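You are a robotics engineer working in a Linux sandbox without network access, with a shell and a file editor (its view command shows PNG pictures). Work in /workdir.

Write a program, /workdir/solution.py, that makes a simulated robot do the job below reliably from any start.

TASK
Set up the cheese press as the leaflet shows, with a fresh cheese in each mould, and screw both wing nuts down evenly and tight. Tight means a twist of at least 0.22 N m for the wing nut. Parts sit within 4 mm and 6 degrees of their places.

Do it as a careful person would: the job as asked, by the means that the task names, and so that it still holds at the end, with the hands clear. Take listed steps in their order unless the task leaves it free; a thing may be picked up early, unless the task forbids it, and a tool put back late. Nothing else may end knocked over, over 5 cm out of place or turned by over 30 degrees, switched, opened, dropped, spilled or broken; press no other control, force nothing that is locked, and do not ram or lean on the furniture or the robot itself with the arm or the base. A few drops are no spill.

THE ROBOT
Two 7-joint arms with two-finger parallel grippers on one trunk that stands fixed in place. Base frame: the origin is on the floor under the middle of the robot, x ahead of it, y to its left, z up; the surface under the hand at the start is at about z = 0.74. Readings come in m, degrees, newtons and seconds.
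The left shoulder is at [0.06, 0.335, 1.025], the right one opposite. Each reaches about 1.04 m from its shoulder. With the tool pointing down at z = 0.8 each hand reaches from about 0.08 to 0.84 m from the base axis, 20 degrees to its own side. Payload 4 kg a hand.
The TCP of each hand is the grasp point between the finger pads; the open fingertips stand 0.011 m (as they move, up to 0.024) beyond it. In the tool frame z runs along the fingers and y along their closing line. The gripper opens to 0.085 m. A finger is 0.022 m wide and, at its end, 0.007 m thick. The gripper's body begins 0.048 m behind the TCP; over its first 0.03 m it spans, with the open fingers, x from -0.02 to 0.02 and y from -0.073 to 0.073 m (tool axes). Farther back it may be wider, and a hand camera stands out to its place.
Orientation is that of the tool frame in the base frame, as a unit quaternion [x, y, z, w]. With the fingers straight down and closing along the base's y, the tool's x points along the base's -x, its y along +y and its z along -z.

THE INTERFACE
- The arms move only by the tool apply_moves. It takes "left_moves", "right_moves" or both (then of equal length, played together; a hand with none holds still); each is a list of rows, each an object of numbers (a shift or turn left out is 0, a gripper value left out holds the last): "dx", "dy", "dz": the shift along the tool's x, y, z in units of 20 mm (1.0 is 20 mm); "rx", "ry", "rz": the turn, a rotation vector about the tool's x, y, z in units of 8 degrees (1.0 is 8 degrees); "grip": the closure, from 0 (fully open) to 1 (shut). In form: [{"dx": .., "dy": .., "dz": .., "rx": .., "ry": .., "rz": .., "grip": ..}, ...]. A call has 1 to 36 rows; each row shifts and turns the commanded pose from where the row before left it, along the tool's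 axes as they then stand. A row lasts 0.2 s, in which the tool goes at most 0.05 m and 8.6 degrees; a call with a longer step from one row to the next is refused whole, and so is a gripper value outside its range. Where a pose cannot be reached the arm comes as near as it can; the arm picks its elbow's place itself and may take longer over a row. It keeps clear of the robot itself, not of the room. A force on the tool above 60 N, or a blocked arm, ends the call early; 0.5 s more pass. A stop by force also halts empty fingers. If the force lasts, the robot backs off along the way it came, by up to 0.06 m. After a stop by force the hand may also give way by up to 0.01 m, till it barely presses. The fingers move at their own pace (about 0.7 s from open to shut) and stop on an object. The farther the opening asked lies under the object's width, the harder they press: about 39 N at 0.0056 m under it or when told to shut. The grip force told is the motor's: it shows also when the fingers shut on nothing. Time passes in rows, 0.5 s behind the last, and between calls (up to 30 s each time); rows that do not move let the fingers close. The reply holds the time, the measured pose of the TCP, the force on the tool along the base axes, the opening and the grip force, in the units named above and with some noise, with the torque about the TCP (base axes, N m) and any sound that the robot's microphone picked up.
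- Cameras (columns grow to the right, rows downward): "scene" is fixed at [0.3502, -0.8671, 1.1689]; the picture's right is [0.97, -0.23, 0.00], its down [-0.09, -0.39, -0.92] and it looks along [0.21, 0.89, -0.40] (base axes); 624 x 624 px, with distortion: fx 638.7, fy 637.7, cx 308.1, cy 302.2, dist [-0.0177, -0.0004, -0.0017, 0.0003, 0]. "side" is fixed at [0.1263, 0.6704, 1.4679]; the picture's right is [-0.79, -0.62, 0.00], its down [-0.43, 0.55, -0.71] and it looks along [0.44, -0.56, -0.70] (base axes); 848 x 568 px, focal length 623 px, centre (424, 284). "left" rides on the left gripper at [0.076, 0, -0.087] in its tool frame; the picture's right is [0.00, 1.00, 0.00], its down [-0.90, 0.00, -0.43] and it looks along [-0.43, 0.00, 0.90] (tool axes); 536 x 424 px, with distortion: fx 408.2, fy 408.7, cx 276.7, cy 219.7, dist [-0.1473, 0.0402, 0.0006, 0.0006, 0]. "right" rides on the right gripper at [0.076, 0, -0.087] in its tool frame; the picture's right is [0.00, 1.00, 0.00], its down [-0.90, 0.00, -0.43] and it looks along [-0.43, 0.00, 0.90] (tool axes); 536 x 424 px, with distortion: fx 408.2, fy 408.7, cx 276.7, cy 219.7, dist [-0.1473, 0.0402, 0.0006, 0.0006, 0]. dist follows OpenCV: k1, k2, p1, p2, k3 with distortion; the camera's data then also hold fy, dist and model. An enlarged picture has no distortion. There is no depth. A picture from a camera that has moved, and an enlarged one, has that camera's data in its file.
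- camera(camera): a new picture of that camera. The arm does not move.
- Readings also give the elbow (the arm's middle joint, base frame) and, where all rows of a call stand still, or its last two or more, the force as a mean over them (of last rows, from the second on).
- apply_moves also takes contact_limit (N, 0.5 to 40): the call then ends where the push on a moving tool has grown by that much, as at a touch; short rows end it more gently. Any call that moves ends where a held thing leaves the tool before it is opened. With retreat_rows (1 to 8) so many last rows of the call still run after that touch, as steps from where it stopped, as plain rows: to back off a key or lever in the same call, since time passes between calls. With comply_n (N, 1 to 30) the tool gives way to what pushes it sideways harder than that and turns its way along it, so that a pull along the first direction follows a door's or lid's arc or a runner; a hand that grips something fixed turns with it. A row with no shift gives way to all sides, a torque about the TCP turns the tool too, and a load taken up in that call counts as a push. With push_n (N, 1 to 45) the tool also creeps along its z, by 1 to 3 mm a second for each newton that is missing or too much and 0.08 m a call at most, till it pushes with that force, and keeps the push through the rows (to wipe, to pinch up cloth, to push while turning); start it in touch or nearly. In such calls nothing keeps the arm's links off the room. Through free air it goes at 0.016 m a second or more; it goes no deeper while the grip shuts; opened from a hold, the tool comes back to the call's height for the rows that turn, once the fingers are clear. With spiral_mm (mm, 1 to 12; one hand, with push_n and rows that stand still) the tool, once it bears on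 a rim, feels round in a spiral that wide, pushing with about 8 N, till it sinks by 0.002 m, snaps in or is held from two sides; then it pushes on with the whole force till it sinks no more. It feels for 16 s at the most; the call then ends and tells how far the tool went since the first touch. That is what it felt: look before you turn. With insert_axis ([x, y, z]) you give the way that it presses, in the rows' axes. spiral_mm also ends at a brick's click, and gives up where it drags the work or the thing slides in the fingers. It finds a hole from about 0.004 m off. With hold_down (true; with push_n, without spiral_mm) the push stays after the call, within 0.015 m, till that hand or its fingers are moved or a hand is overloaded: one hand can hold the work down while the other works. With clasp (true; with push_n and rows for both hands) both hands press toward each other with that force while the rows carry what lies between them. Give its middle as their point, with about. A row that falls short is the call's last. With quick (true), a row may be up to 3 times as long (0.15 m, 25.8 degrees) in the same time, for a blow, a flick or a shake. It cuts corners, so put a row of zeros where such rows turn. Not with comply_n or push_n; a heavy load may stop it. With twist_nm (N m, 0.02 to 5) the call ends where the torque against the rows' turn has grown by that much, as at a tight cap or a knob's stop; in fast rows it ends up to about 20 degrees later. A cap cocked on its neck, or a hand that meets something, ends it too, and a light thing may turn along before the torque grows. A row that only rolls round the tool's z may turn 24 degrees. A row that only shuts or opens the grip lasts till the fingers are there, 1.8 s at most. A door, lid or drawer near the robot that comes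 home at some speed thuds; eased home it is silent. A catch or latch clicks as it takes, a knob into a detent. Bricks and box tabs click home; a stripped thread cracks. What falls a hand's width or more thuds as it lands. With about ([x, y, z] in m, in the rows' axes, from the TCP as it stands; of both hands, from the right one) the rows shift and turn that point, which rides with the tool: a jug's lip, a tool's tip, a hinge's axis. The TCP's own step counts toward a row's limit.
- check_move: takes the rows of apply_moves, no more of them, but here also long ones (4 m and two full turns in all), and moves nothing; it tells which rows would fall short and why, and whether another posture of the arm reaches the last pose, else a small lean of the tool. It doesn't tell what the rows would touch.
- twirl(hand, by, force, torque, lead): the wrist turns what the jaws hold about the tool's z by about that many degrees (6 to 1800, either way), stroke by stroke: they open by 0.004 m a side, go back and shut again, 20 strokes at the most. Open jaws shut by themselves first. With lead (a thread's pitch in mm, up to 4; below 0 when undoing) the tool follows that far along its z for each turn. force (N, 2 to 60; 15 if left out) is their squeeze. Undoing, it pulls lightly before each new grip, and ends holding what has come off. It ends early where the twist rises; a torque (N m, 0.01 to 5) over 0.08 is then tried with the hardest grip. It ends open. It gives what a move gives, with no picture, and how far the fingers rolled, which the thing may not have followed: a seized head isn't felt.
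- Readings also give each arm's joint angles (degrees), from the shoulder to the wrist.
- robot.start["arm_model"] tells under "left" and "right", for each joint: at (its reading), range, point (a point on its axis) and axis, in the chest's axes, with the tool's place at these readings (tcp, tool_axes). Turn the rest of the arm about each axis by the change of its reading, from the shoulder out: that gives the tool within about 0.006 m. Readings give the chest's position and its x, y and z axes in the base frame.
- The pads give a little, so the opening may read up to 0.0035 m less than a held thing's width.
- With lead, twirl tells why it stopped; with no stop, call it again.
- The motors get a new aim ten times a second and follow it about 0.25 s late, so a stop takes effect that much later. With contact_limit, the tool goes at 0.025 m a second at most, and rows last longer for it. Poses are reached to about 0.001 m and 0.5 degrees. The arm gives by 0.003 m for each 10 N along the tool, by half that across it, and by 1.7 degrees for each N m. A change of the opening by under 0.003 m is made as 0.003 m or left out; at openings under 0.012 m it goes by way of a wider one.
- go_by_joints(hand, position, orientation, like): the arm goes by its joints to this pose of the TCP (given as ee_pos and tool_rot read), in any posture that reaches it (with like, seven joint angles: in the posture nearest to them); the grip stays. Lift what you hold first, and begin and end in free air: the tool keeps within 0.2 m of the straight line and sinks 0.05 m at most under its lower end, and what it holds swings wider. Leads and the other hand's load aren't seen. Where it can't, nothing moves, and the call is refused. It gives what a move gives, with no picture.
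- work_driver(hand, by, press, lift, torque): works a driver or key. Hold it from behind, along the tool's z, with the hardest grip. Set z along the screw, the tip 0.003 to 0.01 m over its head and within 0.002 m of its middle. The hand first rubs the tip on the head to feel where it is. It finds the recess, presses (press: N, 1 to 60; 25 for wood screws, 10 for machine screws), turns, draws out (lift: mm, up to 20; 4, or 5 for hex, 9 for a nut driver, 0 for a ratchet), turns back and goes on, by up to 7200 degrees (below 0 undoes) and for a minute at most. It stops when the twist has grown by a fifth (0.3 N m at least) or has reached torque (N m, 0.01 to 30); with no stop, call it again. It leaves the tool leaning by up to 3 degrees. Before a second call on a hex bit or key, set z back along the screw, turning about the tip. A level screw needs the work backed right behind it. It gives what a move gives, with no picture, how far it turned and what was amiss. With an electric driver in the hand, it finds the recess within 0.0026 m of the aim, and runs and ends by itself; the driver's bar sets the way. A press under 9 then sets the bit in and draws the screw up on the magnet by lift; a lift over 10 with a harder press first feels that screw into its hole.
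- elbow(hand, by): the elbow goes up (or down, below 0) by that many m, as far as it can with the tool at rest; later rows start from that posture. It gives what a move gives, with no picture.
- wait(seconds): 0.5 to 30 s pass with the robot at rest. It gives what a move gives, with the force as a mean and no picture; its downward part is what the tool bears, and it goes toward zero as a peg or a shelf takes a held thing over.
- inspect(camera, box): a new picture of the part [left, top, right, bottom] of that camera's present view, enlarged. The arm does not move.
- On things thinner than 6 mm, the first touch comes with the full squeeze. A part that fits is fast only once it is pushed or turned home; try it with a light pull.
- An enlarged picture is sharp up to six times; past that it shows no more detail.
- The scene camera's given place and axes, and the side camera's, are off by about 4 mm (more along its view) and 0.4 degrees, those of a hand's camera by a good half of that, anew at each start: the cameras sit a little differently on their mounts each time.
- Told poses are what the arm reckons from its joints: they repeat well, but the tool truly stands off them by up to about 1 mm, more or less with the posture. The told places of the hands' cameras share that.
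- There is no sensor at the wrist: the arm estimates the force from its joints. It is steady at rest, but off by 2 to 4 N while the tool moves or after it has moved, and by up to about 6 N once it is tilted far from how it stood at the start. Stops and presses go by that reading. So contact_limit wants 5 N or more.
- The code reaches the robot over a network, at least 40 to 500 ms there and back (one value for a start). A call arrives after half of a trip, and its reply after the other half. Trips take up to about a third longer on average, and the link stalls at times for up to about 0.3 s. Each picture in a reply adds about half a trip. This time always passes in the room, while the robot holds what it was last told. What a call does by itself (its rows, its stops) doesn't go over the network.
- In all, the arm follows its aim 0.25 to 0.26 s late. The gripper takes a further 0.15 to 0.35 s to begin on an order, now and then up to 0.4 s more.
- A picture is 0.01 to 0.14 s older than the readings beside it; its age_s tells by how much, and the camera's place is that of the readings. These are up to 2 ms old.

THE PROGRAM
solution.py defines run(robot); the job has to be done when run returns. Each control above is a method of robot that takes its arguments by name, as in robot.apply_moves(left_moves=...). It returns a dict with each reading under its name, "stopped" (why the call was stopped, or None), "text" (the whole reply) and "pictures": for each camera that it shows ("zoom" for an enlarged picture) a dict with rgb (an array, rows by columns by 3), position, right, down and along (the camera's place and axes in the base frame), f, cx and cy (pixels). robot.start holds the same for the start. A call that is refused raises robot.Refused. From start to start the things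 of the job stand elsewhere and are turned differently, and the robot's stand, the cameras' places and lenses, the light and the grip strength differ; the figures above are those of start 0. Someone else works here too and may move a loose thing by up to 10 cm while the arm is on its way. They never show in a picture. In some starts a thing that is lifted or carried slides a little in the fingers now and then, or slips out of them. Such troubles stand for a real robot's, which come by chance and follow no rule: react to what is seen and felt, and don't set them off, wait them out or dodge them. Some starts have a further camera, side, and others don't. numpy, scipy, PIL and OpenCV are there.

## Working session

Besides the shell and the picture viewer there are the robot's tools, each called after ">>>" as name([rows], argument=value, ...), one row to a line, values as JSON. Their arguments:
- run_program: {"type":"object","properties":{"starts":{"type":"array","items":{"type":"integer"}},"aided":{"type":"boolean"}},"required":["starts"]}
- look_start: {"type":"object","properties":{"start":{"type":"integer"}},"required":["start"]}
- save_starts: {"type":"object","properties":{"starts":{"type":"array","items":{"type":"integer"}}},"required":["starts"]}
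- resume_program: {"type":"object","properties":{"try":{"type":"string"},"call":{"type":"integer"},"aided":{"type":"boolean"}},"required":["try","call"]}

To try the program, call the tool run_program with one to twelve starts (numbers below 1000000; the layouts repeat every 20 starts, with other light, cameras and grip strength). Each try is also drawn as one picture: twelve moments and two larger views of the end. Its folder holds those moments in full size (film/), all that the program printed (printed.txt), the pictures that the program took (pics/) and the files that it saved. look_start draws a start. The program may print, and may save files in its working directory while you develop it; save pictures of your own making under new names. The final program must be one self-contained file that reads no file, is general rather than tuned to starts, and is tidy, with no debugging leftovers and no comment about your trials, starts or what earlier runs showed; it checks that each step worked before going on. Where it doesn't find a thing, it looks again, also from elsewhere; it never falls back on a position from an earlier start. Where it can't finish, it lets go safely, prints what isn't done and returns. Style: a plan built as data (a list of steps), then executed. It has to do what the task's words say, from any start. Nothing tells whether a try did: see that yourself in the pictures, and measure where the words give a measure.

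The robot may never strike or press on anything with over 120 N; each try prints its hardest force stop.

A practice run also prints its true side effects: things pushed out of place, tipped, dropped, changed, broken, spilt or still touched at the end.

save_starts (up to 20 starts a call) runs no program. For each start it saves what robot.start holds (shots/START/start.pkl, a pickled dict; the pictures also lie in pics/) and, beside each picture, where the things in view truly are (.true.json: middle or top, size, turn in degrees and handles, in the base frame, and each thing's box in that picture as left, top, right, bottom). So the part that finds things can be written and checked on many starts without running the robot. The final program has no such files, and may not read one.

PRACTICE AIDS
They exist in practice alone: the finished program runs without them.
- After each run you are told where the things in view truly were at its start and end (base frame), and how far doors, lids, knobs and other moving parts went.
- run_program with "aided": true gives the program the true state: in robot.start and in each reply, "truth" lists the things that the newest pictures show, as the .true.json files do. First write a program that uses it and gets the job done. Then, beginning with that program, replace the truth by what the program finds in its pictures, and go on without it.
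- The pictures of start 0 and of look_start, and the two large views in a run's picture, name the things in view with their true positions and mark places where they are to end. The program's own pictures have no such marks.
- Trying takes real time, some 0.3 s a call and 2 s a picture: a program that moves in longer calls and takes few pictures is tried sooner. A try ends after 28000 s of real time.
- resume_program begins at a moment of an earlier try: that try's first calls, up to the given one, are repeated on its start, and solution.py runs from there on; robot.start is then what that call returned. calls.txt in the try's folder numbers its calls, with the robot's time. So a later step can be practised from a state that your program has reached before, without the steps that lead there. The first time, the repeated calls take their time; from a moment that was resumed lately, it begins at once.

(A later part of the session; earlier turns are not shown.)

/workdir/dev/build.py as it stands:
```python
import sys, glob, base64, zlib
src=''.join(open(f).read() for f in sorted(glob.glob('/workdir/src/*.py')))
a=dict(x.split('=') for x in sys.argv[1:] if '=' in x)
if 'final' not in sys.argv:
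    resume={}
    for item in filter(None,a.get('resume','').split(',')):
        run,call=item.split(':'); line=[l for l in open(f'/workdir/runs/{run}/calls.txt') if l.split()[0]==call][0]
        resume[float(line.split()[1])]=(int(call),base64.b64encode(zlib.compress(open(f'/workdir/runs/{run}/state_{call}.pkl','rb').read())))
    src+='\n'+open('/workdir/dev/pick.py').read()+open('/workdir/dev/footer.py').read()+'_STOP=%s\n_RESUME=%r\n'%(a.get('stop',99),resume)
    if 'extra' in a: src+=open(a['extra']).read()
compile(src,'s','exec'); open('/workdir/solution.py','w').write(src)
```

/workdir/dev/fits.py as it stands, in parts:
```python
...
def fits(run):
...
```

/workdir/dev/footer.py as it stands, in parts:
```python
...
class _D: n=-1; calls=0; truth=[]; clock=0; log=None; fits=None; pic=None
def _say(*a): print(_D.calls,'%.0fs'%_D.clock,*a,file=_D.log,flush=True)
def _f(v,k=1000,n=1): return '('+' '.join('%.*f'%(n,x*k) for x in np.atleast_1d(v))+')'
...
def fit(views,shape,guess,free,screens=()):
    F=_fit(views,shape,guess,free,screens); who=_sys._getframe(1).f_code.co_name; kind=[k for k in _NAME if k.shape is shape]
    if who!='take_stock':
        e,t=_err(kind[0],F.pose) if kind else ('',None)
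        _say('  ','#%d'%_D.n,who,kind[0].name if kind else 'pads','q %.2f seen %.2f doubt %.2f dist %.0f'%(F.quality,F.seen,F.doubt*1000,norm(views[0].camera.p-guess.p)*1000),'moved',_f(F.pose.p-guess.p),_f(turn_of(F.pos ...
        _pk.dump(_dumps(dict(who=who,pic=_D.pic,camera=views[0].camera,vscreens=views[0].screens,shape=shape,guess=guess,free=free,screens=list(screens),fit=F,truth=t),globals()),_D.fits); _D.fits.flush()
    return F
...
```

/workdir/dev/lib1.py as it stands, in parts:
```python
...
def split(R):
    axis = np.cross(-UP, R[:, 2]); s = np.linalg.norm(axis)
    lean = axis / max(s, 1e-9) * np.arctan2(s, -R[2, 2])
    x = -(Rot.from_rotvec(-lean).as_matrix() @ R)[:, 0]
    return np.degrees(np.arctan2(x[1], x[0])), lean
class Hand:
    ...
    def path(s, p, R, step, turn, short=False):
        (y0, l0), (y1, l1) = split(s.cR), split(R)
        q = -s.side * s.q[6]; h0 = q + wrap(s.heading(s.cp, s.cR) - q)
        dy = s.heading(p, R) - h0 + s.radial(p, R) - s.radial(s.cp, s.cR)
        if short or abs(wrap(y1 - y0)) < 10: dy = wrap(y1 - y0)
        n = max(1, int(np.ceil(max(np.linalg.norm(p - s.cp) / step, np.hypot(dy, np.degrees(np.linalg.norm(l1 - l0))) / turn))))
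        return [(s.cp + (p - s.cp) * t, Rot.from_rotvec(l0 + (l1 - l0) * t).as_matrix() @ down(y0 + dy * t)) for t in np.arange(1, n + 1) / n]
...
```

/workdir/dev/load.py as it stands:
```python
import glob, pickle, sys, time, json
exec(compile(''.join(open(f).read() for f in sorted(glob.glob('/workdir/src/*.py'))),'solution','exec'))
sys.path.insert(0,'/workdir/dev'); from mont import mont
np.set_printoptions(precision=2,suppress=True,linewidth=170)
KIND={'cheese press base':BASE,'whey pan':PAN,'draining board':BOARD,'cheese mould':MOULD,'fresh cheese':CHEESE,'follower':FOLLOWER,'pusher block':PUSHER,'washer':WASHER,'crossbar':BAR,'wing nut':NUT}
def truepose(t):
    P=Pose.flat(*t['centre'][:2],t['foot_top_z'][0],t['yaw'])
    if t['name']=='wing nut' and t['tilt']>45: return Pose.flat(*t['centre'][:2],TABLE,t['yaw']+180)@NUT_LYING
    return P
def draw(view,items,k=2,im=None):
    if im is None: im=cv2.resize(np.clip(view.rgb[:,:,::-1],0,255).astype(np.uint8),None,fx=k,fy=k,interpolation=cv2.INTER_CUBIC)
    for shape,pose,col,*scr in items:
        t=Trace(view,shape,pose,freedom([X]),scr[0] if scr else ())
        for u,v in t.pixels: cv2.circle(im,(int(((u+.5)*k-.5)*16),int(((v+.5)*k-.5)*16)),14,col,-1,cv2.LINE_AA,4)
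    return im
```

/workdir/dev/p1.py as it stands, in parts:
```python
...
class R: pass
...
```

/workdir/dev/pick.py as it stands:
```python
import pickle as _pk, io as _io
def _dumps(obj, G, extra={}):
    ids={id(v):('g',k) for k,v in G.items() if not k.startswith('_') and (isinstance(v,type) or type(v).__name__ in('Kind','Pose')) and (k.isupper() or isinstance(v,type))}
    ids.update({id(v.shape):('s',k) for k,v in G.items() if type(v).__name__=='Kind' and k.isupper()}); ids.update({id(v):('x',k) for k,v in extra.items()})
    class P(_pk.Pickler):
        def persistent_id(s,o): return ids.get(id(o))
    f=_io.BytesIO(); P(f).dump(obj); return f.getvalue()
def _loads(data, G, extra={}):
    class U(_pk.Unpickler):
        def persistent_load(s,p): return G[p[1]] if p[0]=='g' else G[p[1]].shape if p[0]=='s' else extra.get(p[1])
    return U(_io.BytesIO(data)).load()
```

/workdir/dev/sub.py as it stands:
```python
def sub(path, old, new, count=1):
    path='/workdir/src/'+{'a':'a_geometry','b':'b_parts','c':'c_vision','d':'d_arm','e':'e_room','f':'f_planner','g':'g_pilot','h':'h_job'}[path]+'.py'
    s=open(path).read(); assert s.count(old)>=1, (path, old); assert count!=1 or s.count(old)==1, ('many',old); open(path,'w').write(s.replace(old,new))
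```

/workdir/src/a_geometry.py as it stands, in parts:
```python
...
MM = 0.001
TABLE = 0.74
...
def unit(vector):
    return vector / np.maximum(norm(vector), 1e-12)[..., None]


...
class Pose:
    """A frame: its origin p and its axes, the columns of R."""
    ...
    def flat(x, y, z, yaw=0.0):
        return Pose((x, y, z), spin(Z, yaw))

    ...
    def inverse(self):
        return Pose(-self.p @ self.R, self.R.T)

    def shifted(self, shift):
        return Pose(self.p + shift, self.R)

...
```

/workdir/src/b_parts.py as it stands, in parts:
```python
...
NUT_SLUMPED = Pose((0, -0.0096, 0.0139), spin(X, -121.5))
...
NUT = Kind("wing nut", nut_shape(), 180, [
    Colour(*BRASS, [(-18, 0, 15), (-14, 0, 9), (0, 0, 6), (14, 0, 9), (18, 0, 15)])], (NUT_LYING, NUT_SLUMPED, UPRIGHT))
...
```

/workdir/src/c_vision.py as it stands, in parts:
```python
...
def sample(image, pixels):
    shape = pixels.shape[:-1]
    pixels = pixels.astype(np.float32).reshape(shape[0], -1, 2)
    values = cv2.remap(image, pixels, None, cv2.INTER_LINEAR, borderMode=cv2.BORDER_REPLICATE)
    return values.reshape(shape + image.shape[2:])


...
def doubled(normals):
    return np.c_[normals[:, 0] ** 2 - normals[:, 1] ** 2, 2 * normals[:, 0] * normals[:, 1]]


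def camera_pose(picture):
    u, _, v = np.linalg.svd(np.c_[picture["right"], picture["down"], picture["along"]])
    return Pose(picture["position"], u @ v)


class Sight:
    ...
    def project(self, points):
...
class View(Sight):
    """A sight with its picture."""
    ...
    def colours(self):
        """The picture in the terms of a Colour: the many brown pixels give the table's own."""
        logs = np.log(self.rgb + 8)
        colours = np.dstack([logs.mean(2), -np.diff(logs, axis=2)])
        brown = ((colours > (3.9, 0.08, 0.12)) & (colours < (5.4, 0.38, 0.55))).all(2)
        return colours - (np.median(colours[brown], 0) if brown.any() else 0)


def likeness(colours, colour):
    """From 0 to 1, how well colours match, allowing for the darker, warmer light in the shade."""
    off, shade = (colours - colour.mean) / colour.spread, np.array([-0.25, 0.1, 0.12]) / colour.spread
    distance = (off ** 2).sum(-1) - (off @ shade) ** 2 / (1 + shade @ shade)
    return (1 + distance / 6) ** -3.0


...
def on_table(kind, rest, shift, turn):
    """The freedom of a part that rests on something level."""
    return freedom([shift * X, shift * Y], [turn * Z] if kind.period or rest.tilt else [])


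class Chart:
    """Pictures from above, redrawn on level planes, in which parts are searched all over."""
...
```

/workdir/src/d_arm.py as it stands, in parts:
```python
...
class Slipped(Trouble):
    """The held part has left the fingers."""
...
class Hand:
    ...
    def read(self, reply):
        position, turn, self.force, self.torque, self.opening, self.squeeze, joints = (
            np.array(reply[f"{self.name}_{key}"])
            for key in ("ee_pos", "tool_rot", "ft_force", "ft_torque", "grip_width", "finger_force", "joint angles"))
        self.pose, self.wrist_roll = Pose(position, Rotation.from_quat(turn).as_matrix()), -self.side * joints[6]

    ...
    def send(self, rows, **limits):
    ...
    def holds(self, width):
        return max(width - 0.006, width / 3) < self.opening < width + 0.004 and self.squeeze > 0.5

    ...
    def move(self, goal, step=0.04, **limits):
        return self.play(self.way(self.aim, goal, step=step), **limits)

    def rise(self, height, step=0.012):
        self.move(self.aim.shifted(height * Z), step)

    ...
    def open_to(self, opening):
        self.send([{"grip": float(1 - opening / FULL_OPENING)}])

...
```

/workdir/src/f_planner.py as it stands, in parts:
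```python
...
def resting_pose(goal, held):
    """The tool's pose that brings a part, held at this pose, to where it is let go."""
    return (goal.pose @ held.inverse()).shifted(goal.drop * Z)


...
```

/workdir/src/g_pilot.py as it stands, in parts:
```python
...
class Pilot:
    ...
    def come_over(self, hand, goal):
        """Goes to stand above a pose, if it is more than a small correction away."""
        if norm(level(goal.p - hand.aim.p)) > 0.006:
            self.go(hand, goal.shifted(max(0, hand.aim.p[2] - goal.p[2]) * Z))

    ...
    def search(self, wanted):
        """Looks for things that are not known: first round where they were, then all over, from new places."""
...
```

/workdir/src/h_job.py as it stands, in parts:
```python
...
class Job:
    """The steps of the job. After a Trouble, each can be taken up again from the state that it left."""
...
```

```bash
cd /workdir; python - <<'E'
import sys; sys.path.insert(0,'/workdir/dev')
from sub import sub
sub('d',' < width + 0.004 and self.squeeze > 0.5',' < width + 0.004')
sub('d','''        self.open_to(jaws.squeeze)
        for tighter in (0.0004, 0.0008, 0.0012) if jaws.squeeze else ():
            if self.squeeze < 2:
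                self.open_to(jaws.width + 0.004)
                self.open_to(jaws.squeeze - tighter)
        return self.holds(jaws.width)
''','''        for tighter in (0, 0.0004, 0.0008, 0.0012) if jaws.squeeze else (0,):
            if tighter:
                self.open_to(jaws.width + 0.004)
            self.open_to(jaws.squeeze - tighter)
            self.send([{}] * 3)
            if self.squeeze > 1.9:
                return self.holds(jaws.width)
        return False
''')
sub('g','''            hand.load = hand.load._replace(pose=tool.inverse() @ found.pose)
''','''            hand.load = hand.load._replace(pose=tool.inverse() @ found.pose)
        elif hand.squeeze < 1:
            raise Slipped(f"the {thing.kind.name} is no longer between the fingers")
''')
sub('h','''for step in steps], push_n=4)''','''for step in steps], push_n=4,
                          insert_axis=hand.downward)''')
sub('d','''insert_axis=(-self.aim.R[2]).tolist())''','''insert_axis=self.downward)''')
sub('d','''    def arm(self, pose):''','''    @property
    def downward(self):
        return (-self.aim.R[2]).tolist()

    def arm(self, pose):''')
E
(python dev/p1.py 0 1 2 3 4 5 6 7 8 9 > /tmp/p1a.txt &  python dev/p1.py 10 11 12 13 14 15 16 17 18 19 > /tmp/p1b.txt; wait); cat /tmp/p1a.txt /tmp/p1b.txt | sed -E 's/ (mou|che|fol|pus)[LR]:[0-1]\.[0-9](\/10)?//g'
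```

```text
0 18s panL:0.3 boaR:0.1 croR:2.7/20 wasR:0.5 wasR:1.5/10 nutR~:1.3/50[4s] nutR:0.1[4s] nutR~:0.6[3s] nutL~:1.0/50 nutL:0.1
1 24s panL:0.5 boaR:0.3 croR:1.1 wasR:0.5 wasL:0.8 nutR~:0.6[8s] nutL~:1.5/50[5s] nutR:0.2[3s] nutR~:0.7[3s] nutL~:1.1/50 nutL:0.1
2 23s panL:0.3 boaL:0.4 mouL~:2.2/30 croR:0.7 wasR:0.5 wasR:0.7 nutR~:0.6[6s] nutL~:1.7/50[4s] nutR:0.2[3s] nutR~:2.0/20 nutL~:1.7/50 nutL:0.1
3 6s panL:0.3 boaL:0.1 croR:1.6/20 wasR:0.5 wasL:1.3/10 nutR~:0.9/50 nutR:0.1 nutR~:0.9/50 nutL:0.3
4 20s panL:0.3 boaL:0.0 croR:1.5 wasR:0.6 wasL:0.7 nutR~:0.6[6s] nutL~:1.5/50[4s] nutL:0.1 nutR~:1.1 nutL~:1.5/50 nutL:0.1
5 24s panL:0.4 boaR:0.0 croR:0.7 wasR:0.5 wasR:0.9 nutR~:0.7[7s] nutL~:1.1/50[4s] nutR:0.2[4s] nutR~:1.6/10[4s] nutL~:1.3/50 nutL:0.1
6 25s panL:0.3 boaL:0.0 croR:1.2 wasR:0.5 wasL:0.8 nutR~:0.6[7s] nutL~:1.1/50[5s] nutL:0.1[4s] nutR~:0.7[4s] nutL~:1.1/50 nutL:0.1
7 18s panL:0.3 boaL:0.2 croR~:1.3/7 croL:1.2 wasR:0.9/10 wasL:1.2/10 nutR~:1.1/50[4s] nutR:1.2/20[3s] nutR~:0.6 nutL~:1.2/50 nutL:0.1
8 18s panL:0.4 boaR:0.0 croR:0.7 wasR:0.5 wasR:0.7 nutR~:1.0[6s] nutL~:1.1/50[3s] nutR:0.2 nutR~:1.2 nutL~:1.2/50 nutL:0.1
9 7s panL:0.4 boaR:0.3/20 croR:0.7 wasR:0.5 wasR:0.7 nutR~:1.4/50 nutR:0.1 nutR~:1.9/50 nutL:0.2
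10 28s panL:0.3 boaL:0.3 cheL:2.1/20/20 croR:0.8 wasR:0.5 wasL:0.9 nutR~:0.7[8s] nutL~:1.5/50[5s] nutR:0.2[4s] nutR~:0.8[4s] nutL~:1.6/50 nutL:0.1
11 23s panL:0.6 boaL:0.1 croR:1.6/20 wasR:0.5 wasL:0.9 nutR~:0.6[7s] nutL~:1.5/50[4s] nutR:0.2[3s] nutR~:0.7[4s] nutL~:1.5/50 nutL:0.1
12 15s panL:0.4 boaR:0.0 croR~:1.7/10 croL:1.0 wasR:0.5 wasR:1.1/10 nutR~:1.0/50[3s] nutR:0.1 nutR~:0.6 nutL~:1.2/50 nutL:0.1
13 22s panL:0.3 boaR:0.1 croR:2.5/10 wasR:0.5 wasL:1.3/10 nutR~:0.6[6s] nutL~:1.2/50[4s] nutR:0.2 nutR~:0.6[3s] nutL~:1.2/50 nutL:0.1
14 22s panL:0.4 boaR:0.0 croR:1.3 wasR:0.5 wasR:1.2/10 nutR~:0.6[6s] nutL~:1.2/50[4s] nutR:0.2[3s] nutR~:1.4/20[3s] nutL~:1.1/50 nutL:0.1
15 16s panL:0.3 boaR:0.0 croR:1.1 wasR:0.5 wasR:1.2/10 nutR~:1.0/50[5s] nutR:0.1[4s] nutR~:0.6[3s] nutL~:1.4/50 nutL:0.1
16 15s panL:0.3 boaR:0.0 croR:0.8 wasR:0.5 wasR:0.8 nutR~:0.9/50[4s] nutR:0.1 nutR~:0.7[3s] nutL~:1.5/50 nutL:0.1
17 17s panL:0.3 boaL:0.3/20/20 croR:0.7 wasR:0.5 wasR:0.9 nutR~:1.7/50[5s] nutR:0.1[3s] nutR~:1.5/10[3s] nutL~:1.1/50 nutL:0.1
18 14s panL:0.3 boaL:0.7/20/20/20 croR~:0.8/7 croL:1.5 wasR:1.3/20 wasR:1.9/20 nutR~:0.9/50 nutR:1.6/20[3s] nutR~:0.6 nutL~:1.0/50 nutL:0.2
19 17s panL:0.3 boaL:0.1 croR:0.9 wasR:0.5 wasL:0.9 nutR~:1.7/50[5s] nutR:0.1[3s] nutR~:0.6[3s] nutL~:1.5/50 nutL:0.1
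```

```bash
cd /workdir; cat > dev/x2.py <<'E'

def _lower(self,hand,goal):
    kind,rest=hand.load.thing.kind,resting_pose(goal,hand.load.pose)
    if not goal.swing: return _lower0(self,hand,goal)
    self.pilot.come_over(hand,rest)
    for off in (3,2.5,2,1.5,1,.5,0):
        d=off*MM*X
        try:
            _lower0(self,hand,goal._replace(pose=goal.pose.shifted(d))); _say('ENGAGED at',off,_f(hand.pose.p-rest.p)); return
        except Slipped: raise
        except Trouble as t:
            _say('not at',off,t,_f(hand.pose.p-rest.p),[t['centre'] for t in _D.truth if t['name']=='wing nut']); hand.rise(.008,.004); hand.move(rest.shifted(.012*Z+d))
    raise _Stop
_lower0=Job.lower; Job.lower=_lower
E
python dev/build.py resume=023_start0:299 extra=dev/x2.py
```

```text
(no output)
```

>>> resume_program(try="023_start0", call=299, aided=true)

```text
start 0: the program ran to its end; ended at 2320 s after 693 calls; force stops 0; side effects: none; picture: runs/026_start0/film.png
truly, at the start (base frame, m): cheese press base middle [0.609, 0.029, 0.819], turned -89.0 degrees; whey pan middle [0.471, 0.118, 0.75], turned -93.0 degrees; draining board middle [0.448, -0.094, 0.758], turned -96.0 degrees; cheese mould middle [0.457, 0.278, 0.765], turned -74.0 degrees; fresh cheese middle [0.504, 0.411, 0.762], turned -9.0 degrees; follower middle [0.749, 0.202, 0.755], turned -89.0 degrees; pusher block middle [0.7, -0.249, 0.755], turned 70.0 degrees; washer middle [0.609, -0.221, 0.759], turned -87.0 degrees; cheese mould middle [0.598, 0.394, 0.765], turned -21.0 degrees; fresh cheese middle [0.583, 0.232, 0.762], turned -120.0 degrees; follower middle [0.429, 0.428, 0.755], turned 78.0 degrees; pusher block middle [0.534, -0.27, 0.755], turned -80.0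 degrees; washer middle [0.611, -0.271, 0.759], turned -87.0 degrees; crossbar middle [0.751, -0.016, 0.75], turned 90.0 degrees; wing nut middle [0.715, -0.353, 0.749], turned 65.0 degrees; wing nut middle [0.536, -0.405, 0.749], turned 165.0 degrees
truly, at the end (base frame, m): cheese press base middle [0.609, 0.029, 0.819], turned -89.0 degrees; whey pan middle [0.61, 0.029, 0.776], turned -88.0 degrees; draining board middle [0.61, 0.028, 0.788], turned -88.0 degrees; cheese mould middle [0.612, -0.018, 0.803], turned -107.0 degrees; fresh cheese middle [0.609, 0.075, 0.8], turned 8.0 degrees; follower middle [0.613, -0.018, 0.837], turned -147.0 degrees; pusher block middle [0.61, 0.074, 0.849], turned 102.0 degrees; washer middle [0.606, 0.144, 0.886], turned 1.0 degrees; cheese mould middle [0.609, 0.075, 0.803], turned 11.0 degrees; fresh cheese middle [0.613, -0.018, 0.8], turned -146.0 degrees; follower middle [0.61, 0.075, 0.837], turned 110.0 degrees; pusher block middle [0.614, -0.018, 0.849], turned -49.0 degrees; washer middle [0.612, -0.086, 0.886], turned -83.0 degrees; crossbar middle [0.609, 0.029, 0.874], turned -89.0 degrees; wing nut middle [0.432, -0.054, 0.749], turned -177.0 degrees; wing nut middle [0.536, -0.405, 0.749], turned 165.0 degrees
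fit the right wing nut: the wing nut gets no nearer to its place
fit the right wing nut: the wing nut gets no nearer to its place
fit the right wing nut: the wing nut gets no nearer to its place
fit the right wing nut: the wing nut gets no nearer to its place
fit the right wing nut: the wing nut gets no nearer to its place
fit the right wing nut: the wing nut gets no nearer to its place
fit the right wing nut: the wing nut gets no nearer to its place
fit the right wing nut: the wing nut gets no nearer to its place
fit the right wing nut: the wing nut gets no nearer to its place
fit the right wing nut: the wing nut gets no nearer to its place
fit the right wing nut: the wing nut gets no nearer to its place
fit the right wing nut: the wing nut gets no nearer to its place
Traceback (most recent call last):
  File "solution.py", line 1818, in run
    for step in PLAN[first:]: job.perform(step,setbacks)
                              ~~~~~~~~~~~^^^^^^^^^^^^^^^
  File "solution.py", line 1794, in g
    r=f(s,*a,**k)
  File "solution.py", line 1685, in perform
    raise GiveUp(f"it went wrong {TRIES} times")
<run_path>.GiveUp: it went wrong 12 times
```

```bash
cd /workdir; head -50 runs/026_start0/log.txt | cut -c1-175; tail -22 runs/026_start0/log.txt | head -12 | cut -c1-175
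```

```text
299 0s  pick wing nut right cost 11.3 (538 -394 764) yaw 75 lean 50 -> (430 -35 763) yaw -90 lean 40 table
302 603s    #0 locate wing nut q 0.58 seen 0.64 doubt 0.71 dist 193 moved (0.3 1.6 0.0) (0.9 3.6 -0.6) err(-0.9 0.8 -0.0) dyaw -0.4 tilt 90.0/90
302 603s    #0 locate wing nut q 0.59 seen 0.61 doubt 0.19 dist 188 moved (0.5 1.6 0.0) (0.0 0.0 0.1) err(-0.8 0.7 -1.0) dyaw 0.3 tilt 121.5/90
302 603s    replan 0.0635 0.1
302 603s  pick wing nut right cost 20.6 (716 -354 763) yaw 154 lean 0 -> (430 -48 763) yaw -90 lean 0 table
304 613s    #1 locate wing nut q 0.54 seen 0.63 doubt 0.57 dist 184 moved (0.8 -0.3 0.0) (0.7 -0.4 0.2) err(0.3 -0.7 0.0) dyaw -0.3 tilt 90.0/90
304 613s    #1 locate wing nut q 0.51 seen 0.53 doubt 0.23 dist 179 moved (0.0 -0.1 0.0) (-0.0 -0.0 0.5) err(-0.7 -0.3 -1.0) dyaw -0.1 tilt 121.5/90
305 618s    feel off (-0.2 -0.1 -0.1) rot (0.1 0.1 0.0) F [0.2 1.5 0.2]
308 622s    held 0.0481 38.6
310 628s    #2 check_hold wing nut q 0.46 seen 0.57 doubt 0.54 dist 137 moved (-0.0 -0.6 -0.5) (0.0 -1.6 0.0) err(0.3 -0.1 -0.4) dyaw 0.7 tilt 90.1/91
310 628s    #2 check_hold wing nut q 0.48 seen 0.57 doubt 0.79 dist 137 moved (-0.1 -2.6 -1.5) (-4.6 -2.2 -0.0) err(0.3 -2.2 -2.2) dyaw 0.6 tilt 94.7/91
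311 632s    feel off (0.4 -0.0 0.1) rot (0.3 -0.0 -0.0) F [-1.2  0.7  1.3]
312 632s    #3 check_hold wing nut q 0.61 seen 0.57 doubt 0.49 dist 138 moved (0.0 -0.3 -0.1) (-0.5 -0.0 0.0) err(-0.0 -0.2 -0.9) dyaw 1.0 tilt 90.2/90
312 632s    #3 check_hold wing nut q 0.63 seen 0.57 doubt 0.65 dist 138 moved (0.0 -1.0 -0.0) (-4.2 -0.2 0.1) err(-0.0 -1.0 -1.5) dyaw 1.1 tilt 93.8/90
314 635s  pick wing nut left cost 11.0 (430 -38 764) yaw 90 lean 50 -> (430 35 763) yaw 90 lean 40 table
317 653s    #4 locate wing nut q 0.63 seen 0.67 doubt 0.33 dist 195 moved (2.7 -0.7 0.0) (-0.0 16.4 -1.0) err(0.3 -0.6 -0.0) dyaw -0.0 tilt 90.1/90
317 653s    #4 locate wing nut q 0.47 seen 0.61 doubt 0.21 dist 189 moved (3.3 -0.8 0.0) (0.0 -0.0 0.9) err(0.6 -0.9 -1.0) dyaw 2.0 tilt 121.5/90
319 658s    feel off (-0.1 0.7 0.1) rot (-0.2 0.1 -0.0) F [-1.1 -1.7  2.3]
321 661s    replan 0.0261 0.1
321 661s  pick wing nut left cost 11.0 (434 -39 764) yaw 89 lean 50 -> (430 35 763) yaw 90 lean 40 table
323 667s    #5 locate wing nut q 0.59 seen 0.63 doubt 0.36 dist 194 moved (-4.8 0.2 0.0) (-0.3 -14.9 0.5) err(0.4 -0.4 -0.0) dyaw 0.5 tilt 90.1/90
323 667s    #5 locate wing nut q 0.48 seen 0.61 doubt 0.21 dist 189 moved (-5.4 0.0 0.0) (0.0 -0.0 -1.2) err(0.1 -0.8 -1.0) dyaw -1.2 tilt 121.5/90
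325 673s    feel off (0.4 0.2 0.2) rot (-0.2 0.1 -0.1) F [-1.7 -1.3  1.3]
327 676s    replan 0.0264 0.1
327 676s  pick wing nut left cost 11.0 (429 -39 764) yaw 90 lean 50 -> (430 35 763) yaw 90 lean 40 table
329 682s    #6 locate wing nut q 0.61 seen 0.63 doubt 0.32 dist 193 moved (4.9 -0.4 0.0) (0.1 16.7 -0.5) err(0.5 -0.8 -0.0) dyaw 0.0 tilt 90.1/90
329 682s    #6 locate wing nut q 0.48 seen 0.61 doubt 0.21 dist 188 moved (5.6 -0.5 0.0) (-0.0 -0.0 1.5) err(0.8 -1.2 -1.0) dyaw 2.0 tilt 121.5/90
331 687s    feel off (-0.3 0.1 0.3) rot (0.2 -0.0 -0.1) F [-1.6 -0.6  4.2]
333 690s    replan 0.0264 0.1
333 690s  pick wing nut left cost 11.0 (434 -39 764) yaw 89 lean 50 -> (430 35 763) yaw 90 lean 40 table
335 696s    #7 locate wing nut q 0.59 seen 0.63 doubt 0.36 dist 193 moved (-5.0 0.3 0.0) (-0.3 -15.5 0.6) err(0.3 -0.5 -0.0) dyaw 0.6 tilt 90.1/90
335 696s    #7 locate wing nut q 0.48 seen 0.61 doubt 0.21 dist 188 moved (-5.7 0.2 0.0) (-0.0 -0.0 -1.3) err(-0.0 -0.9 -1.0) dyaw -1.3 tilt 121.5/90
337 702s    feel off (-0.1 0.4 0.1) rot (-0.1 0.1 -0.3) F [-2.1  0.6  4.2]
339 705s    replan 0.0264 0.1
339 705s  pick wing nut left cost 11.0 (428 -39 764) yaw 90 lean 50 -> (430 35 763) yaw 90 lean 40 table
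341 710s    #8 locate wing nut q 0.55 seen 0.64 doubt 0.46 dist 193 moved (0.2 -0.1 0.0) (-0.1 -13.5 -0.4) err(0.6 -0.6 0.0) dyaw 0.3 tilt 90.0/90
341 710s    #8 locate wing nut q 0.52 seen 0.61 doubt 0.20 dist 188 moved (-0.1 -0.1 0.0) (-0.0 0.0 -2.0) err(0.6 -0.9 -1.0) dyaw -1.4 tilt 121.5/90
343 716s    feel off (-0.1 -0.4 0.1) rot (-0.1 -0.0 0.1) F [-1.2  0.6  3.6]
345 719s    replan 0.0264 0.1
345 719s  pick wing nut left cost 11.0 (429 -39 764) yaw 89 lean 50 -> (430 35 763) yaw 90 lean 40 table
347 725s    #9 locate wing nut q 0.55 seen 0.63 doubt 0.43 dist 193 moved (-0.4 0.1 0.0) (-0.2 -14.3 0.4) err(0.2 -0.5 -0.0) dyaw 0.7 tilt 90.0/90
347 725s    #9 locate wing nut q 0.50 seen 0.61 doubt 0.21 dist 188 moved (-0.7 0.0 0.0) (0.0 0.0 -1.3) err(0.1 -0.9 -1.0) dyaw -1.1 tilt 121.5/90
349 731s    stop stopped in row 17 (left hand): CONTACT F [-1.6, 0.3, 1.7] Tz 0.74
349 731s    feel off (-0.2 0.2 0.1) rot (0.1 0.0 -0.2) F [-1.6  0.3  1.7]
351 734s    replan 0.0264 0.1
351 734s  pick wing nut left cost 11.0 (428 -39 764) yaw 90 lean 50 -> (430 35 763) yaw 90 lean 40 table
353 739s    #10 locate wing nut q 0.58 seen 0.63 doubt 0.38 dist 194 moved (0.3 -0.0 0.0) (-0.1 -15.1 0.1) err(0.4 -0.5 -0.0) dyaw 0.8 tilt 90.0/90
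353 739s    #10 locate wing nut q 0.51 seen 0.61 doubt 0.21 dist 189 moved (-0.2 -0.1 0.0) (-0.0 0.0 -1.8) err(0.3 -0.9 -1.0) dyaw -1.2 tilt 121.5/90
355 745s    feel off (0.2 -0.1 0.2) rot (-0.0 0.0 0.2) F [-0.4 -1.4  2.7]
357 748s    replan 0.0264 0.1
980 2292s    #119 locate wing nut q 0.50 seen 0.61 doubt 0.21 dist 188 moved (-0.7 -0.0 0.0) (0.0 0.0 -2.2) err(0.7 -0.2 -1.0) dyaw -1.7 tilt 121.5/90
982 2298s    feel off (0.2 -0.0 -0.1) rot (-0.1 0.1 0.3) F [-2.1 -1.1  3.1]
984 2301s    replan 0.0255 0.1
984 2301s  pick wing nut left cost 11.0 (426 -42 764) yaw 93 lean 50 -> (430 35 763) yaw 90 lean 40 table
986 2306s    #120 locate wing nut q 0.62 seen 0.63 doubt 0.32 dist 193 moved (5.2 0.2 0.0) (-0.9 16.8 -0.0) err(-0.0 0.2 -0.0) dyaw -0.0 tilt 90.0/90
986 2306s    #120 locate wing nut q 0.49 seen 0.61 doubt 0.21 dist 188 moved (6.3 0.2 0.0) (0.0 0.0 2.5) err(0.6 -0.1 -1.0) dyaw 2.4 tilt 121.5/90
986 2306s    replan 0.0635 0.0
986 2306s  pick wing nut left cost 11.0 (431 -42 764) yaw 93 lean 50 -> (430 35 763) yaw 90 lean 40 table
988 2311s    #121 locate wing nut q 0.56 seen 0.64 doubt 0.54 dist 193 moved (0.7 -0.2 0.0) (-0.5 8.9 0.5) err(0.6 0.0 0.0) dyaw 0.4 tilt 90.0/90
988 2311s    #121 locate wing nut q 0.52 seen 0.61 doubt 0.20 dist 188 moved (0.4 -0.1 0.0) (-0.0 0.0 1.9) err(0.1 -0.1 -1.0) dyaw 1.9 tilt 121.5/90
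990 2317s    feel off (-0.1 -0.5 -0.2) rot (-0.1 0.2 -0.0) F [-2.4 -1.2  4.6]
992 2320s    replan 0.0255 0.1
```

```bash
cd /workdir
cat > /tmp/t.py <<'E'
exec(open('/workdir/dev/fits.py').read())
run='023_start0'
files=[x for x in sorted(glob.glob(f'/workdir/runs/{run}/pics/*.png'),key=lambda x:int(x.split('/')[-1].split('_')[0])) if '/000_' not in x]
def V(i):
    m=json.load(open(files[i][:-4]+'.json')); m=dict(m,rgb=np.array(Image.open(files[i]).convert('RGB'))); return View(m,camera_pose(m))
print(json.load(open(files[108][:-4]+'.json')).keys())
for idx in ((108,109),(110,114),(118,122)):
    views=[V(i) for i in idx]; ch=Chart(views,(.25,-.25),(.65,.15))
    for rest in NUT.rests:
        for score,g in ch.search(NUT,rest,2):
            f=fit(views,NUT.shape,g,on_table(NUT,rest,.006,6)); print(idx,round(rest.tilt),'%.2f %.2f -> %.2f'%(score,f.quality,np.sqrt(score*f.quality)),f.pose(NUT.shape.bounds.mean(0))*1000,round(f.pose.yaw))
E
python /tmp/t.py
```

```text
dict_keys(['position', 'right', 'down', 'along', 'f', 'cx', 'cy', 'fy', 'dist', 'model', 'age_s'])
(108, 109) 90 0.17 0.56 -> 0.30 [434.4  -39.85 749.  ] -12
(108, 109) 90 0.14 0.32 -> 0.21 [ 548.67 -113.43  749.  ] -53
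(108, 109) 122 0.34 0.30 -> 0.32 [548.19 -46.63 748.  ] -89
(108, 109) 122 0.33 0.29 -> 0.31 [548.62 -21.47 748.  ] -95
(108, 109) 0 0.09 0.37 -> 0.18 [633.29  43.64 751.3 ] 15
(108, 109) 0 0.08 0.31 -> 0.16 [420.64 -32.79 751.3 ] 175
(110, 114) 90 0.17 0.39 -> 0.26 [434.56 -39.02 749.  ] -6
(110, 114) 90 0.14 0.31 -> 0.21 [ 551.43 -100.83  749.  ] -53
(110, 114) 122 0.33 0.31 -> 0.32 [542.97 -54.39 748.  ] -95
(110, 114) 122 0.33 0.32 -> 0.32 [543.33 -75.04 748.  ] -96
(110, 114) 0 0.07 0.33 -> 0.15 [418.7  -36.39 751.3 ] 162
(110, 114) 0 0.06 0.29 -> 0.14 [450.67 -38.13 751.3 ] 10
(118, 122) 90 0.17 0.40 -> 0.26 [ 551.3  -105.34  749.  ] -39
(118, 122) 90 0.12 0.37 -> 0.21 [433.43 -40.65 749.  ] -14
(118, 122) 122 0.32 0.30 -> 0.31 [549.54 -46.41 748.  ] -90
(118, 122) 122 0.31 0.33 -> 0.32 [537.13  55.5  748.  ] -90
(118, 122) 0 0.07 0.26 -> 0.13 [ 556.98 -105.07  751.3 ] 44
(118, 122) 0 0.05 0.30 -> 0.13 [555.42 -65.09 751.3 ] 9
```

```bash
cd /workdir; python - <<'E'
import sys; sys.path.insert(0,'/workdir/dev')
from sub import sub
sub('c','(np.abs(tangents[:, 2]) < 0.2)','(np.abs(tangents[:, 2]) < 0.6)')
sub('c','stamps = -doubled(turn(tangents)) * weights[:, None]','stamps = -doubled(unit(turn(tangents)[:, :2])) * weights[:, None]')
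E
python /tmp/t.py; cat dev/t6.py; ls runs | head -40 | tr '\n' ' '
```

```text
dict_keys(['position', 'right', 'down', 'along', 'f', 'cx', 'cy', 'fy', 'dist', 'model', 'age_s'])
(108, 109) 90 0.15 0.56 -> 0.29 [434.4  -39.85 749.  ] -12
(108, 109) 90 0.14 0.35 -> 0.22 [ 549.13 -100.37  749.  ] -55
(108, 109) 122 0.18 0.58 -> 0.32 [433.91 -41.35 748.  ] -13
(108, 109) 122 0.15 0.36 -> 0.23 [552.87 -40.23 748.  ] -48
(108, 109) 0 0.09 0.37 -> 0.18 [633.29  43.64 751.3 ] 15
(108, 109) 0 0.08 0.33 -> 0.16 [449.03 -40.46 751.3 ] 13
(110, 114) 90 0.15 0.39 -> 0.24 [434.56 -39.02 749.  ] -6
(110, 114) 90 0.13 0.31 -> 0.20 [ 551.43 -100.83  749.  ] -53
(110, 114) 122 0.18 0.47 -> 0.29 [435.04 -36.88 748.  ] -14
(110, 114) 122 0.13 0.31 -> 0.20 [ 548.66 -100.66  748.  ] -63
(110, 114) 0 0.07 0.33 -> 0.15 [418.7  -36.39 751.3 ] 162
(110, 114) 0 0.06 0.29 -> 0.13 [450.67 -38.13 751.3 ] 10
(118, 122) 90 0.16 0.36 -> 0.24 [ 548.61 -100.62  749.  ] -61
(118, 122) 90 0.11 0.34 -> 0.20 [432.99 -46.72 749.  ] 10
(118, 122) 122 0.17 0.48 -> 0.28 [433.98 -36.45 748.  ] -14
(118, 122) 122 0.15 0.41 -> 0.25 [548.38 -99.54 748.  ] -59
(118, 122) 0 0.06 0.26 -> 0.13 [ 556.98 -105.07  751.3 ] 44
(118, 122) 0 0.05 0.30 -> 0.13 [555.42 -65.09 751.3 ] 9
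exec(open('dev/vis.py').read())
NAME={v.name:k for k,v in KIND.items()}; R={}; ims=[]
for s in map(int,sys.argv[1:]):
    views,truth=survey_views(s)
    C=Chart(views,(0.18,-0.62),(1.0,0.62)); known=[]
    for kind,rest,n in ((BASE,UPRIGHT,1),(LEAFLET,UPRIGHT,1),(BAR,UPRIGHT,1),(PAN,UPRIGHT,1),(BOARD,UPRIGHT,1),(MOULD,UPRIGHT,2),(CHEESE,UPRIGHT,2),(FOLLOWER,UPRIGHT,2),(PUSHER,UPRIGHT,2),(WASHER,ON_POST,2),(NUT,NUT_LYING,2),(REST,UPRIGHT,1)):
        c=C.search(kind,rest,n+3); T=[truepose(t) for t in truth if t['name']==NAME.get(kind.name)]; good=[];bad=[]
        if kind is REST: T=[Pose(np.mean([t['centre'] for t in truth if t['name']=='washer'],0)*(1,1,0)+Z*.74)]
        for i,(sc,P) in enumerate(c):
            F=fit(views,kind.shape,P,on_table(kind,rest,.006,6))
            d=min([norm(F.pose.p-q.p)*1000 for q in T],default=0 if i==0 else 20)
            if d<8: good.append((sc,F.quality,d))
            elif d>40 or n==1 or 1: bad.append((sc,F.quality,d))
            if kind is LEAFLET and i==0: ims.append(draw(views[1],[(kind.shape,F.pose,(0,255,0))],1)); ims.append(draw(views[5],[(kind.shape,F.pose,(0,255,0))],1))
        g=min(good,key=lambda a:a[0]*a[1]) if len(good)>=n else (0,0,0); b=max(bad,key=lambda a:a[0]*a[1]); far=max([a for a in bad if a[2]>(45 if n==2 else 150)],key=lambda a:a[0]*a[1],default=(0,0,0))
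        R.setdefault(kind.name,[]).append('%d:%.2f/%.2f/%.2f'%(s,np.sqrt(g[0]*g[1]),np.sqrt(b[0]*b[1]),np.sqrt(far[0]*far[1])))
for k,v in R.items(): print('%-14s'%k,*v)
mont(ims,'/tmp/a%s.png'%sys.argv[1],4,480)
002_start0 003_start0 004_start0 005_start0 006_start14 006_start15 006_start6 007_start0 008_start0 009_start0 010_start0 010_start1 010_start10 010_start12 010_start13 010_start16 010_start18 010_start19 010_start3 010_start4 010_start6 010_start7 011_start10 011_start16 012_start10 013_start16 014_start16 015_start16 016_start16 017_start16 018_start16 019_start16 020_start16 021_start16 022_start16 022_start7 023_start0 023_start10 023_start3 023_start7 
```

```bash
cd /workdir; cat >> /tmp/t.py <<'E'
P=Pose.flat(.434,-.040,TABLE,-13)@NUT_SLUMPED
for i in (108,109,110,114,118,122):
    v=V(i); c=sample(v.colours().astype(np.float32),v.project(P(np.array(NUT.colours[0].spots)*MM))[None])[0]; print(i,c.round(2).tolist(),likeness(c,NUT.colours[0]).round(2), 'floor %.3f'%v.floor, v.project(P.p).round())
E
python /tmp/t.py | tail -6; (python dev/t6.py 0 1 3 4 6 7 > /tmp/t6a.txt & python dev/t6.py 10 12 13 16 18 19 > /tmp/t6b.txt; wait); cat /tmp/t6a.txt /tmp/t6b.txt
```

```text
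108 [[0.30000001192092896, -0.05000000074505806, 0.49000000953674316], [0.25, -0.05000000074505806, 0.5199999809265137], [0.6100000143051147, -0.15000000596046448, 0.2199999988079071], [-0.029999999329447746, 0.019999999552965164, 0.7799999713897705], [-0.019999999552965164, 0.029999999329447746, 0.8100000023841858]] [0.36 0.39 0.14 0.7  0.74] floor 0.026 [302. 181.]
109 [[0.7099999785423279, -0.17000000178813934, 0.14000000059604645], [0.699999988079071, -0.1599999964237213, 0.1599999964237213], [0.46000000834465027, -0.10999999940395355, 0.23000000417232513], [0.5299999713897705, -0.10999999940395355, 0.33000001311302185], [0.49000000953674316, -0.10999999940395355, 0.3499999940395355]] [0.1  0.11 0.17 0.2  0.21] floor 0.022 [224. 240.]
110 [[0.14000000059604645, 0.009999999776482582, 0.6600000262260437], [0.10999999940395355, 0.009999999776482582, 0.6000000238418579], [0.3499999940395355, -0.05000000074505806, 0.46000000834465027], [0.07999999821186066, 0.029999999329447746, 0.7300000190734863], [0.029999999329447746, 0.05999999865889549, 0.8299999833106995]] [0.58 0.53 0.33 0.69 0.81] floor 0.044 [450. 191.]
114 [[0.4699999988079071, -0.10999999940395355, 0.3100000023841858], [0.4000000059604645, -0.10000000149011612, 0.33000001311302185], [0.3100000023841858, -0.07000000029802322, 0.3100000023841858], [0.10999999940395355, -0.03999999910593033, 0.5199999809265137], [0.11999999731779099, -0.03999999910593033, 0.5199999809265137]] [0.2  0.22 0.24 0.4  0.4 ] floor 0.026 [192. 189.]
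118 [[0.12999999523162842, 0.07999999821186066, 0.8199999928474426], [0.18000000715255737, 0.07000000029802322, 0.6800000071525574], [0.15000000596046448, 0.009999999776482582, 0.6200000047683716], [0.17000000178813934, 0.07999999821186066, 0.7400000095367432], [0.17000000178813934, 0.09000000357627869, 0.8299999833106995]] [0.81 0.65 0.54 0.72 0.81] floor 0.044 [508. 137.]
122 [[-0.09000000357627869, -0.009999999776482582, 0.46000000834465027], [-0.20000000298023224, 0.009999999776482582, 0.6000000238418579], [-0.20000000298023224, 0.029999999329447746, 0.6000000238418579], [-0.28999999165534973, 0.07000000029802322, 0.8399999737739563], [-0.25, 0.07000000029802322, 0.7400000095367432]] [0.37 0.48 0.5  0.73 0.66] floor 0.025 [128. 134.]Traceback (most recent call last):
  File "/workdir/dev/t6.py", line 7, in <module>
    c=C.search(kind,rest,n+3); T=[truepose(t) for t in truth if t['name']==NAME.get(kind.name)]; good=[];bad=[]
  File "<string>", line 698, in search
ZeroDivisionError: division by zero
Traceback (most recent call last):
  File "/workdir/dev/t6.py", line 7, in <module>
    c=C.search(kind,rest,n+3); T=[truepose(t) for t in truth if t['name']==NAME.get(kind.name)]; good=[];bad=[]
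  File "<string>", line 698, in search
ZeroDivisionError: division by zero
```

```bash
cd /workdir; sed -i 's/,(REST,UPRIGHT,1))/)/' dev/t6.py; python - <<'E'
import sys; sys.path.insert(0,'/workdir/dev')
from sub import sub
sub('b','BRASS = (-0.05, 0.13, 1.1), (0.55, 0.15, 0.45)','BRASS = (0.1, 0.06, 0.95), (0.6, 0.2, 0.55)')
E
python /tmp/t.py | grep -- '->' | awk '$3!=0'; (python dev/t6.py 0 1 3 4 6 7 > /tmp/t6a.txt & python dev/t6.py 10 12 13 16 18 19 > /tmp/t6b.txt; wait); cat /tmp/t6a.txt /tmp/t6b.txt
```

```text
(108, 109) 90 0.26 0.56 -> 0.38 [434.39 -39.61 749.  ] -13
(108, 109) 90 0.16 0.33 -> 0.23 [ 549.43 -114.09  749.  ] -49
(108, 109) 122 0.31 0.59 -> 0.43 [433.85 -41.3  748.  ] -13
(108, 109) 122 0.17 0.36 -> 0.25 [554.32 -40.06 748.  ] -57
(110, 114) 90 0.23 0.39 -> 0.30 [434.56 -39.02 749.  ] -6
(110, 114) 90 0.15 0.28 -> 0.21 [ 552.96 -113.99  749.  ] -47
(110, 114) 122 0.27 0.47 -> 0.36 [435.04 -36.88 748.  ] -14
(110, 114) 122 0.15 0.29 -> 0.21 [560.93 -34.28 748.  ] -75
(118, 122) 90 0.16 0.40 -> 0.26 [ 551.3  -105.34  749.  ] -39
(118, 122) 90 0.14 0.37 -> 0.23 [434.42 -35.33 749.  ] -13
(118, 122) 122 0.21 0.47 -> 0.32 [433.95 -36.53 748.  ] -14
(118, 122) 122 0.16 0.31 -> 0.22 [563.75 -97.84 748.  ] -49
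base           0:0.53/0.21/0.00 1:0.51/0.22/0.00 3:0.50/0.20/0.00 4:0.57/0.22/0.00 6:0.57/0.21/0.00 7:0.50/0.23/0.00
leaflet        0:0.74/0.64/0.00 1:0.69/0.57/0.00 3:0.84/0.70/0.00 4:0.70/0.60/0.00 6:0.70/0.63/0.00 7:0.63/0.52/0.00
crossbar       0:0.62/0.42/0.00 1:0.62/0.44/0.00 3:0.55/0.37/0.32 4:0.67/0.47/0.00 6:0.63/0.44/0.00 7:0.67/0.46/0.00
whey pan       0:0.60/0.38/0.31 1:0.62/0.42/0.33 3:0.64/0.39/0.34 4:0.65/0.41/0.36 6:0.59/0.40/0.37 7:0.56/0.36/0.31
draining board 0:0.53/0.22/0.00 1:0.61/0.25/0.00 3:0.50/0.21/0.00 4:0.66/0.27/0.00 6:0.56/0.22/0.00 7:0.51/0.22/0.00
mould          0:0.59/0.23/0.23 1:0.56/0.25/0.25 3:0.64/0.23/0.23 4:0.63/0.27/0.27 6:0.64/0.25/0.25 7:0.55/0.21/0.21
cheese         0:0.50/0.29/0.29 1:0.51/0.26/0.26 3:0.62/0.45/0.45 4:0.68/0.35/0.35 6:0.51/0.26/0.26 7:0.54/0.31/0.31
follower       0:0.41/0.25/0.25 1:0.54/0.27/0.27 3:0.67/0.23/0.23 4:0.65/0.31/0.31 6:0.60/0.29/0.29 7:0.46/0.26/0.26
pusher block   0:0.54/0.24/0.24 1:0.45/0.25/0.25 3:0.43/0.22/0.22 4:0.57/0.21/0.21 6:0.60/0.23/0.23 7:0.44/0.25/0.25
washer         0:0.69/0.27/0.27 1:0.71/0.32/0.32 3:0.58/0.32/0.32 4:0.75/0.27/0.27 6:0.72/0.29/0.29 7:0.60/0.27/0.27
wing nut       0:0.53/0.32/0.20 1:0.55/0.26/0.00 3:0.51/0.22/0.22 4:0.40/0.25/0.25 6:0.48/0.25/0.25 7:0.41/0.22/0.22
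base           10:0.58/0.23/0.00 12:0.59/0.23/0.00 13:0.56/0.21/0.00 16:0.58/0.23/0.00 18:0.58/0.23/0.00 19:0.54/0.23/0.00
leaflet        10:0.68/0.59/0.00 12:0.77/0.65/0.00 13:0.81/0.68/0.00 16:0.70/0.60/0.00 18:0.75/0.65/0.00 19:0.67/0.56/0.00
crossbar       10:0.65/0.47/0.00 12:0.41/0.36/0.36 13:0.61/0.44/0.00 16:0.68/0.47/0.00 18:0.67/0.45/0.00 19:0.62/0.44/0.00
whey pan       10:0.59/0.39/0.32 12:0.63/0.39/0.33 13:0.61/0.39/0.32 16:0.64/0.36/0.33 18:0.59/0.36/0.36 19:0.64/0.41/0.31
draining board 10:0.63/0.24/0.00 12:0.61/0.23/0.00 13:0.56/0.21/0.00 16:0.64/0.28/0.00 18:0.61/0.22/0.00 19:0.57/0.25/0.00
mould          10:0.58/0.28/0.28 12:0.62/0.25/0.25 13:0.59/0.23/0.23 16:0.59/0.28/0.28 18:0.54/0.27/0.27 19:0.57/0.23/0.23
cheese         10:0.47/0.27/0.27 12:0.62/0.28/0.28 13:0.62/0.29/0.29 16:0.62/0.26/0.26 18:0.54/0.29/0.29 19:0.59/0.30/0.30
follower       10:0.46/0.29/0.29 12:0.62/0.24/0.24 13:0.57/0.24/0.24 16:0.61/0.29/0.29 18:0.53/0.23/0.23 19:0.45/0.27/0.27
pusher block   10:0.58/0.27/0.27 12:0.56/0.20/0.20 13:0.46/0.25/0.25 16:0.59/0.23/0.23 18:0.60/0.26/0.26 19:0.48/0.24/0.24
washer         10:0.76/0.31/0.31 12:0.73/0.27/0.27 13:0.66/0.26/0.26 16:0.74/0.27/0.27 18:0.68/0.27/0.27 19:0.68/0.29/0.29
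wing nut       10:0.55/0.26/0.22 12:0.52/0.24/0.21 13:0.47/0.25/0.25 16:0.48/0.26/0.23 18:0.49/0.22/0.22 19:0.39/0.29/0.29
```

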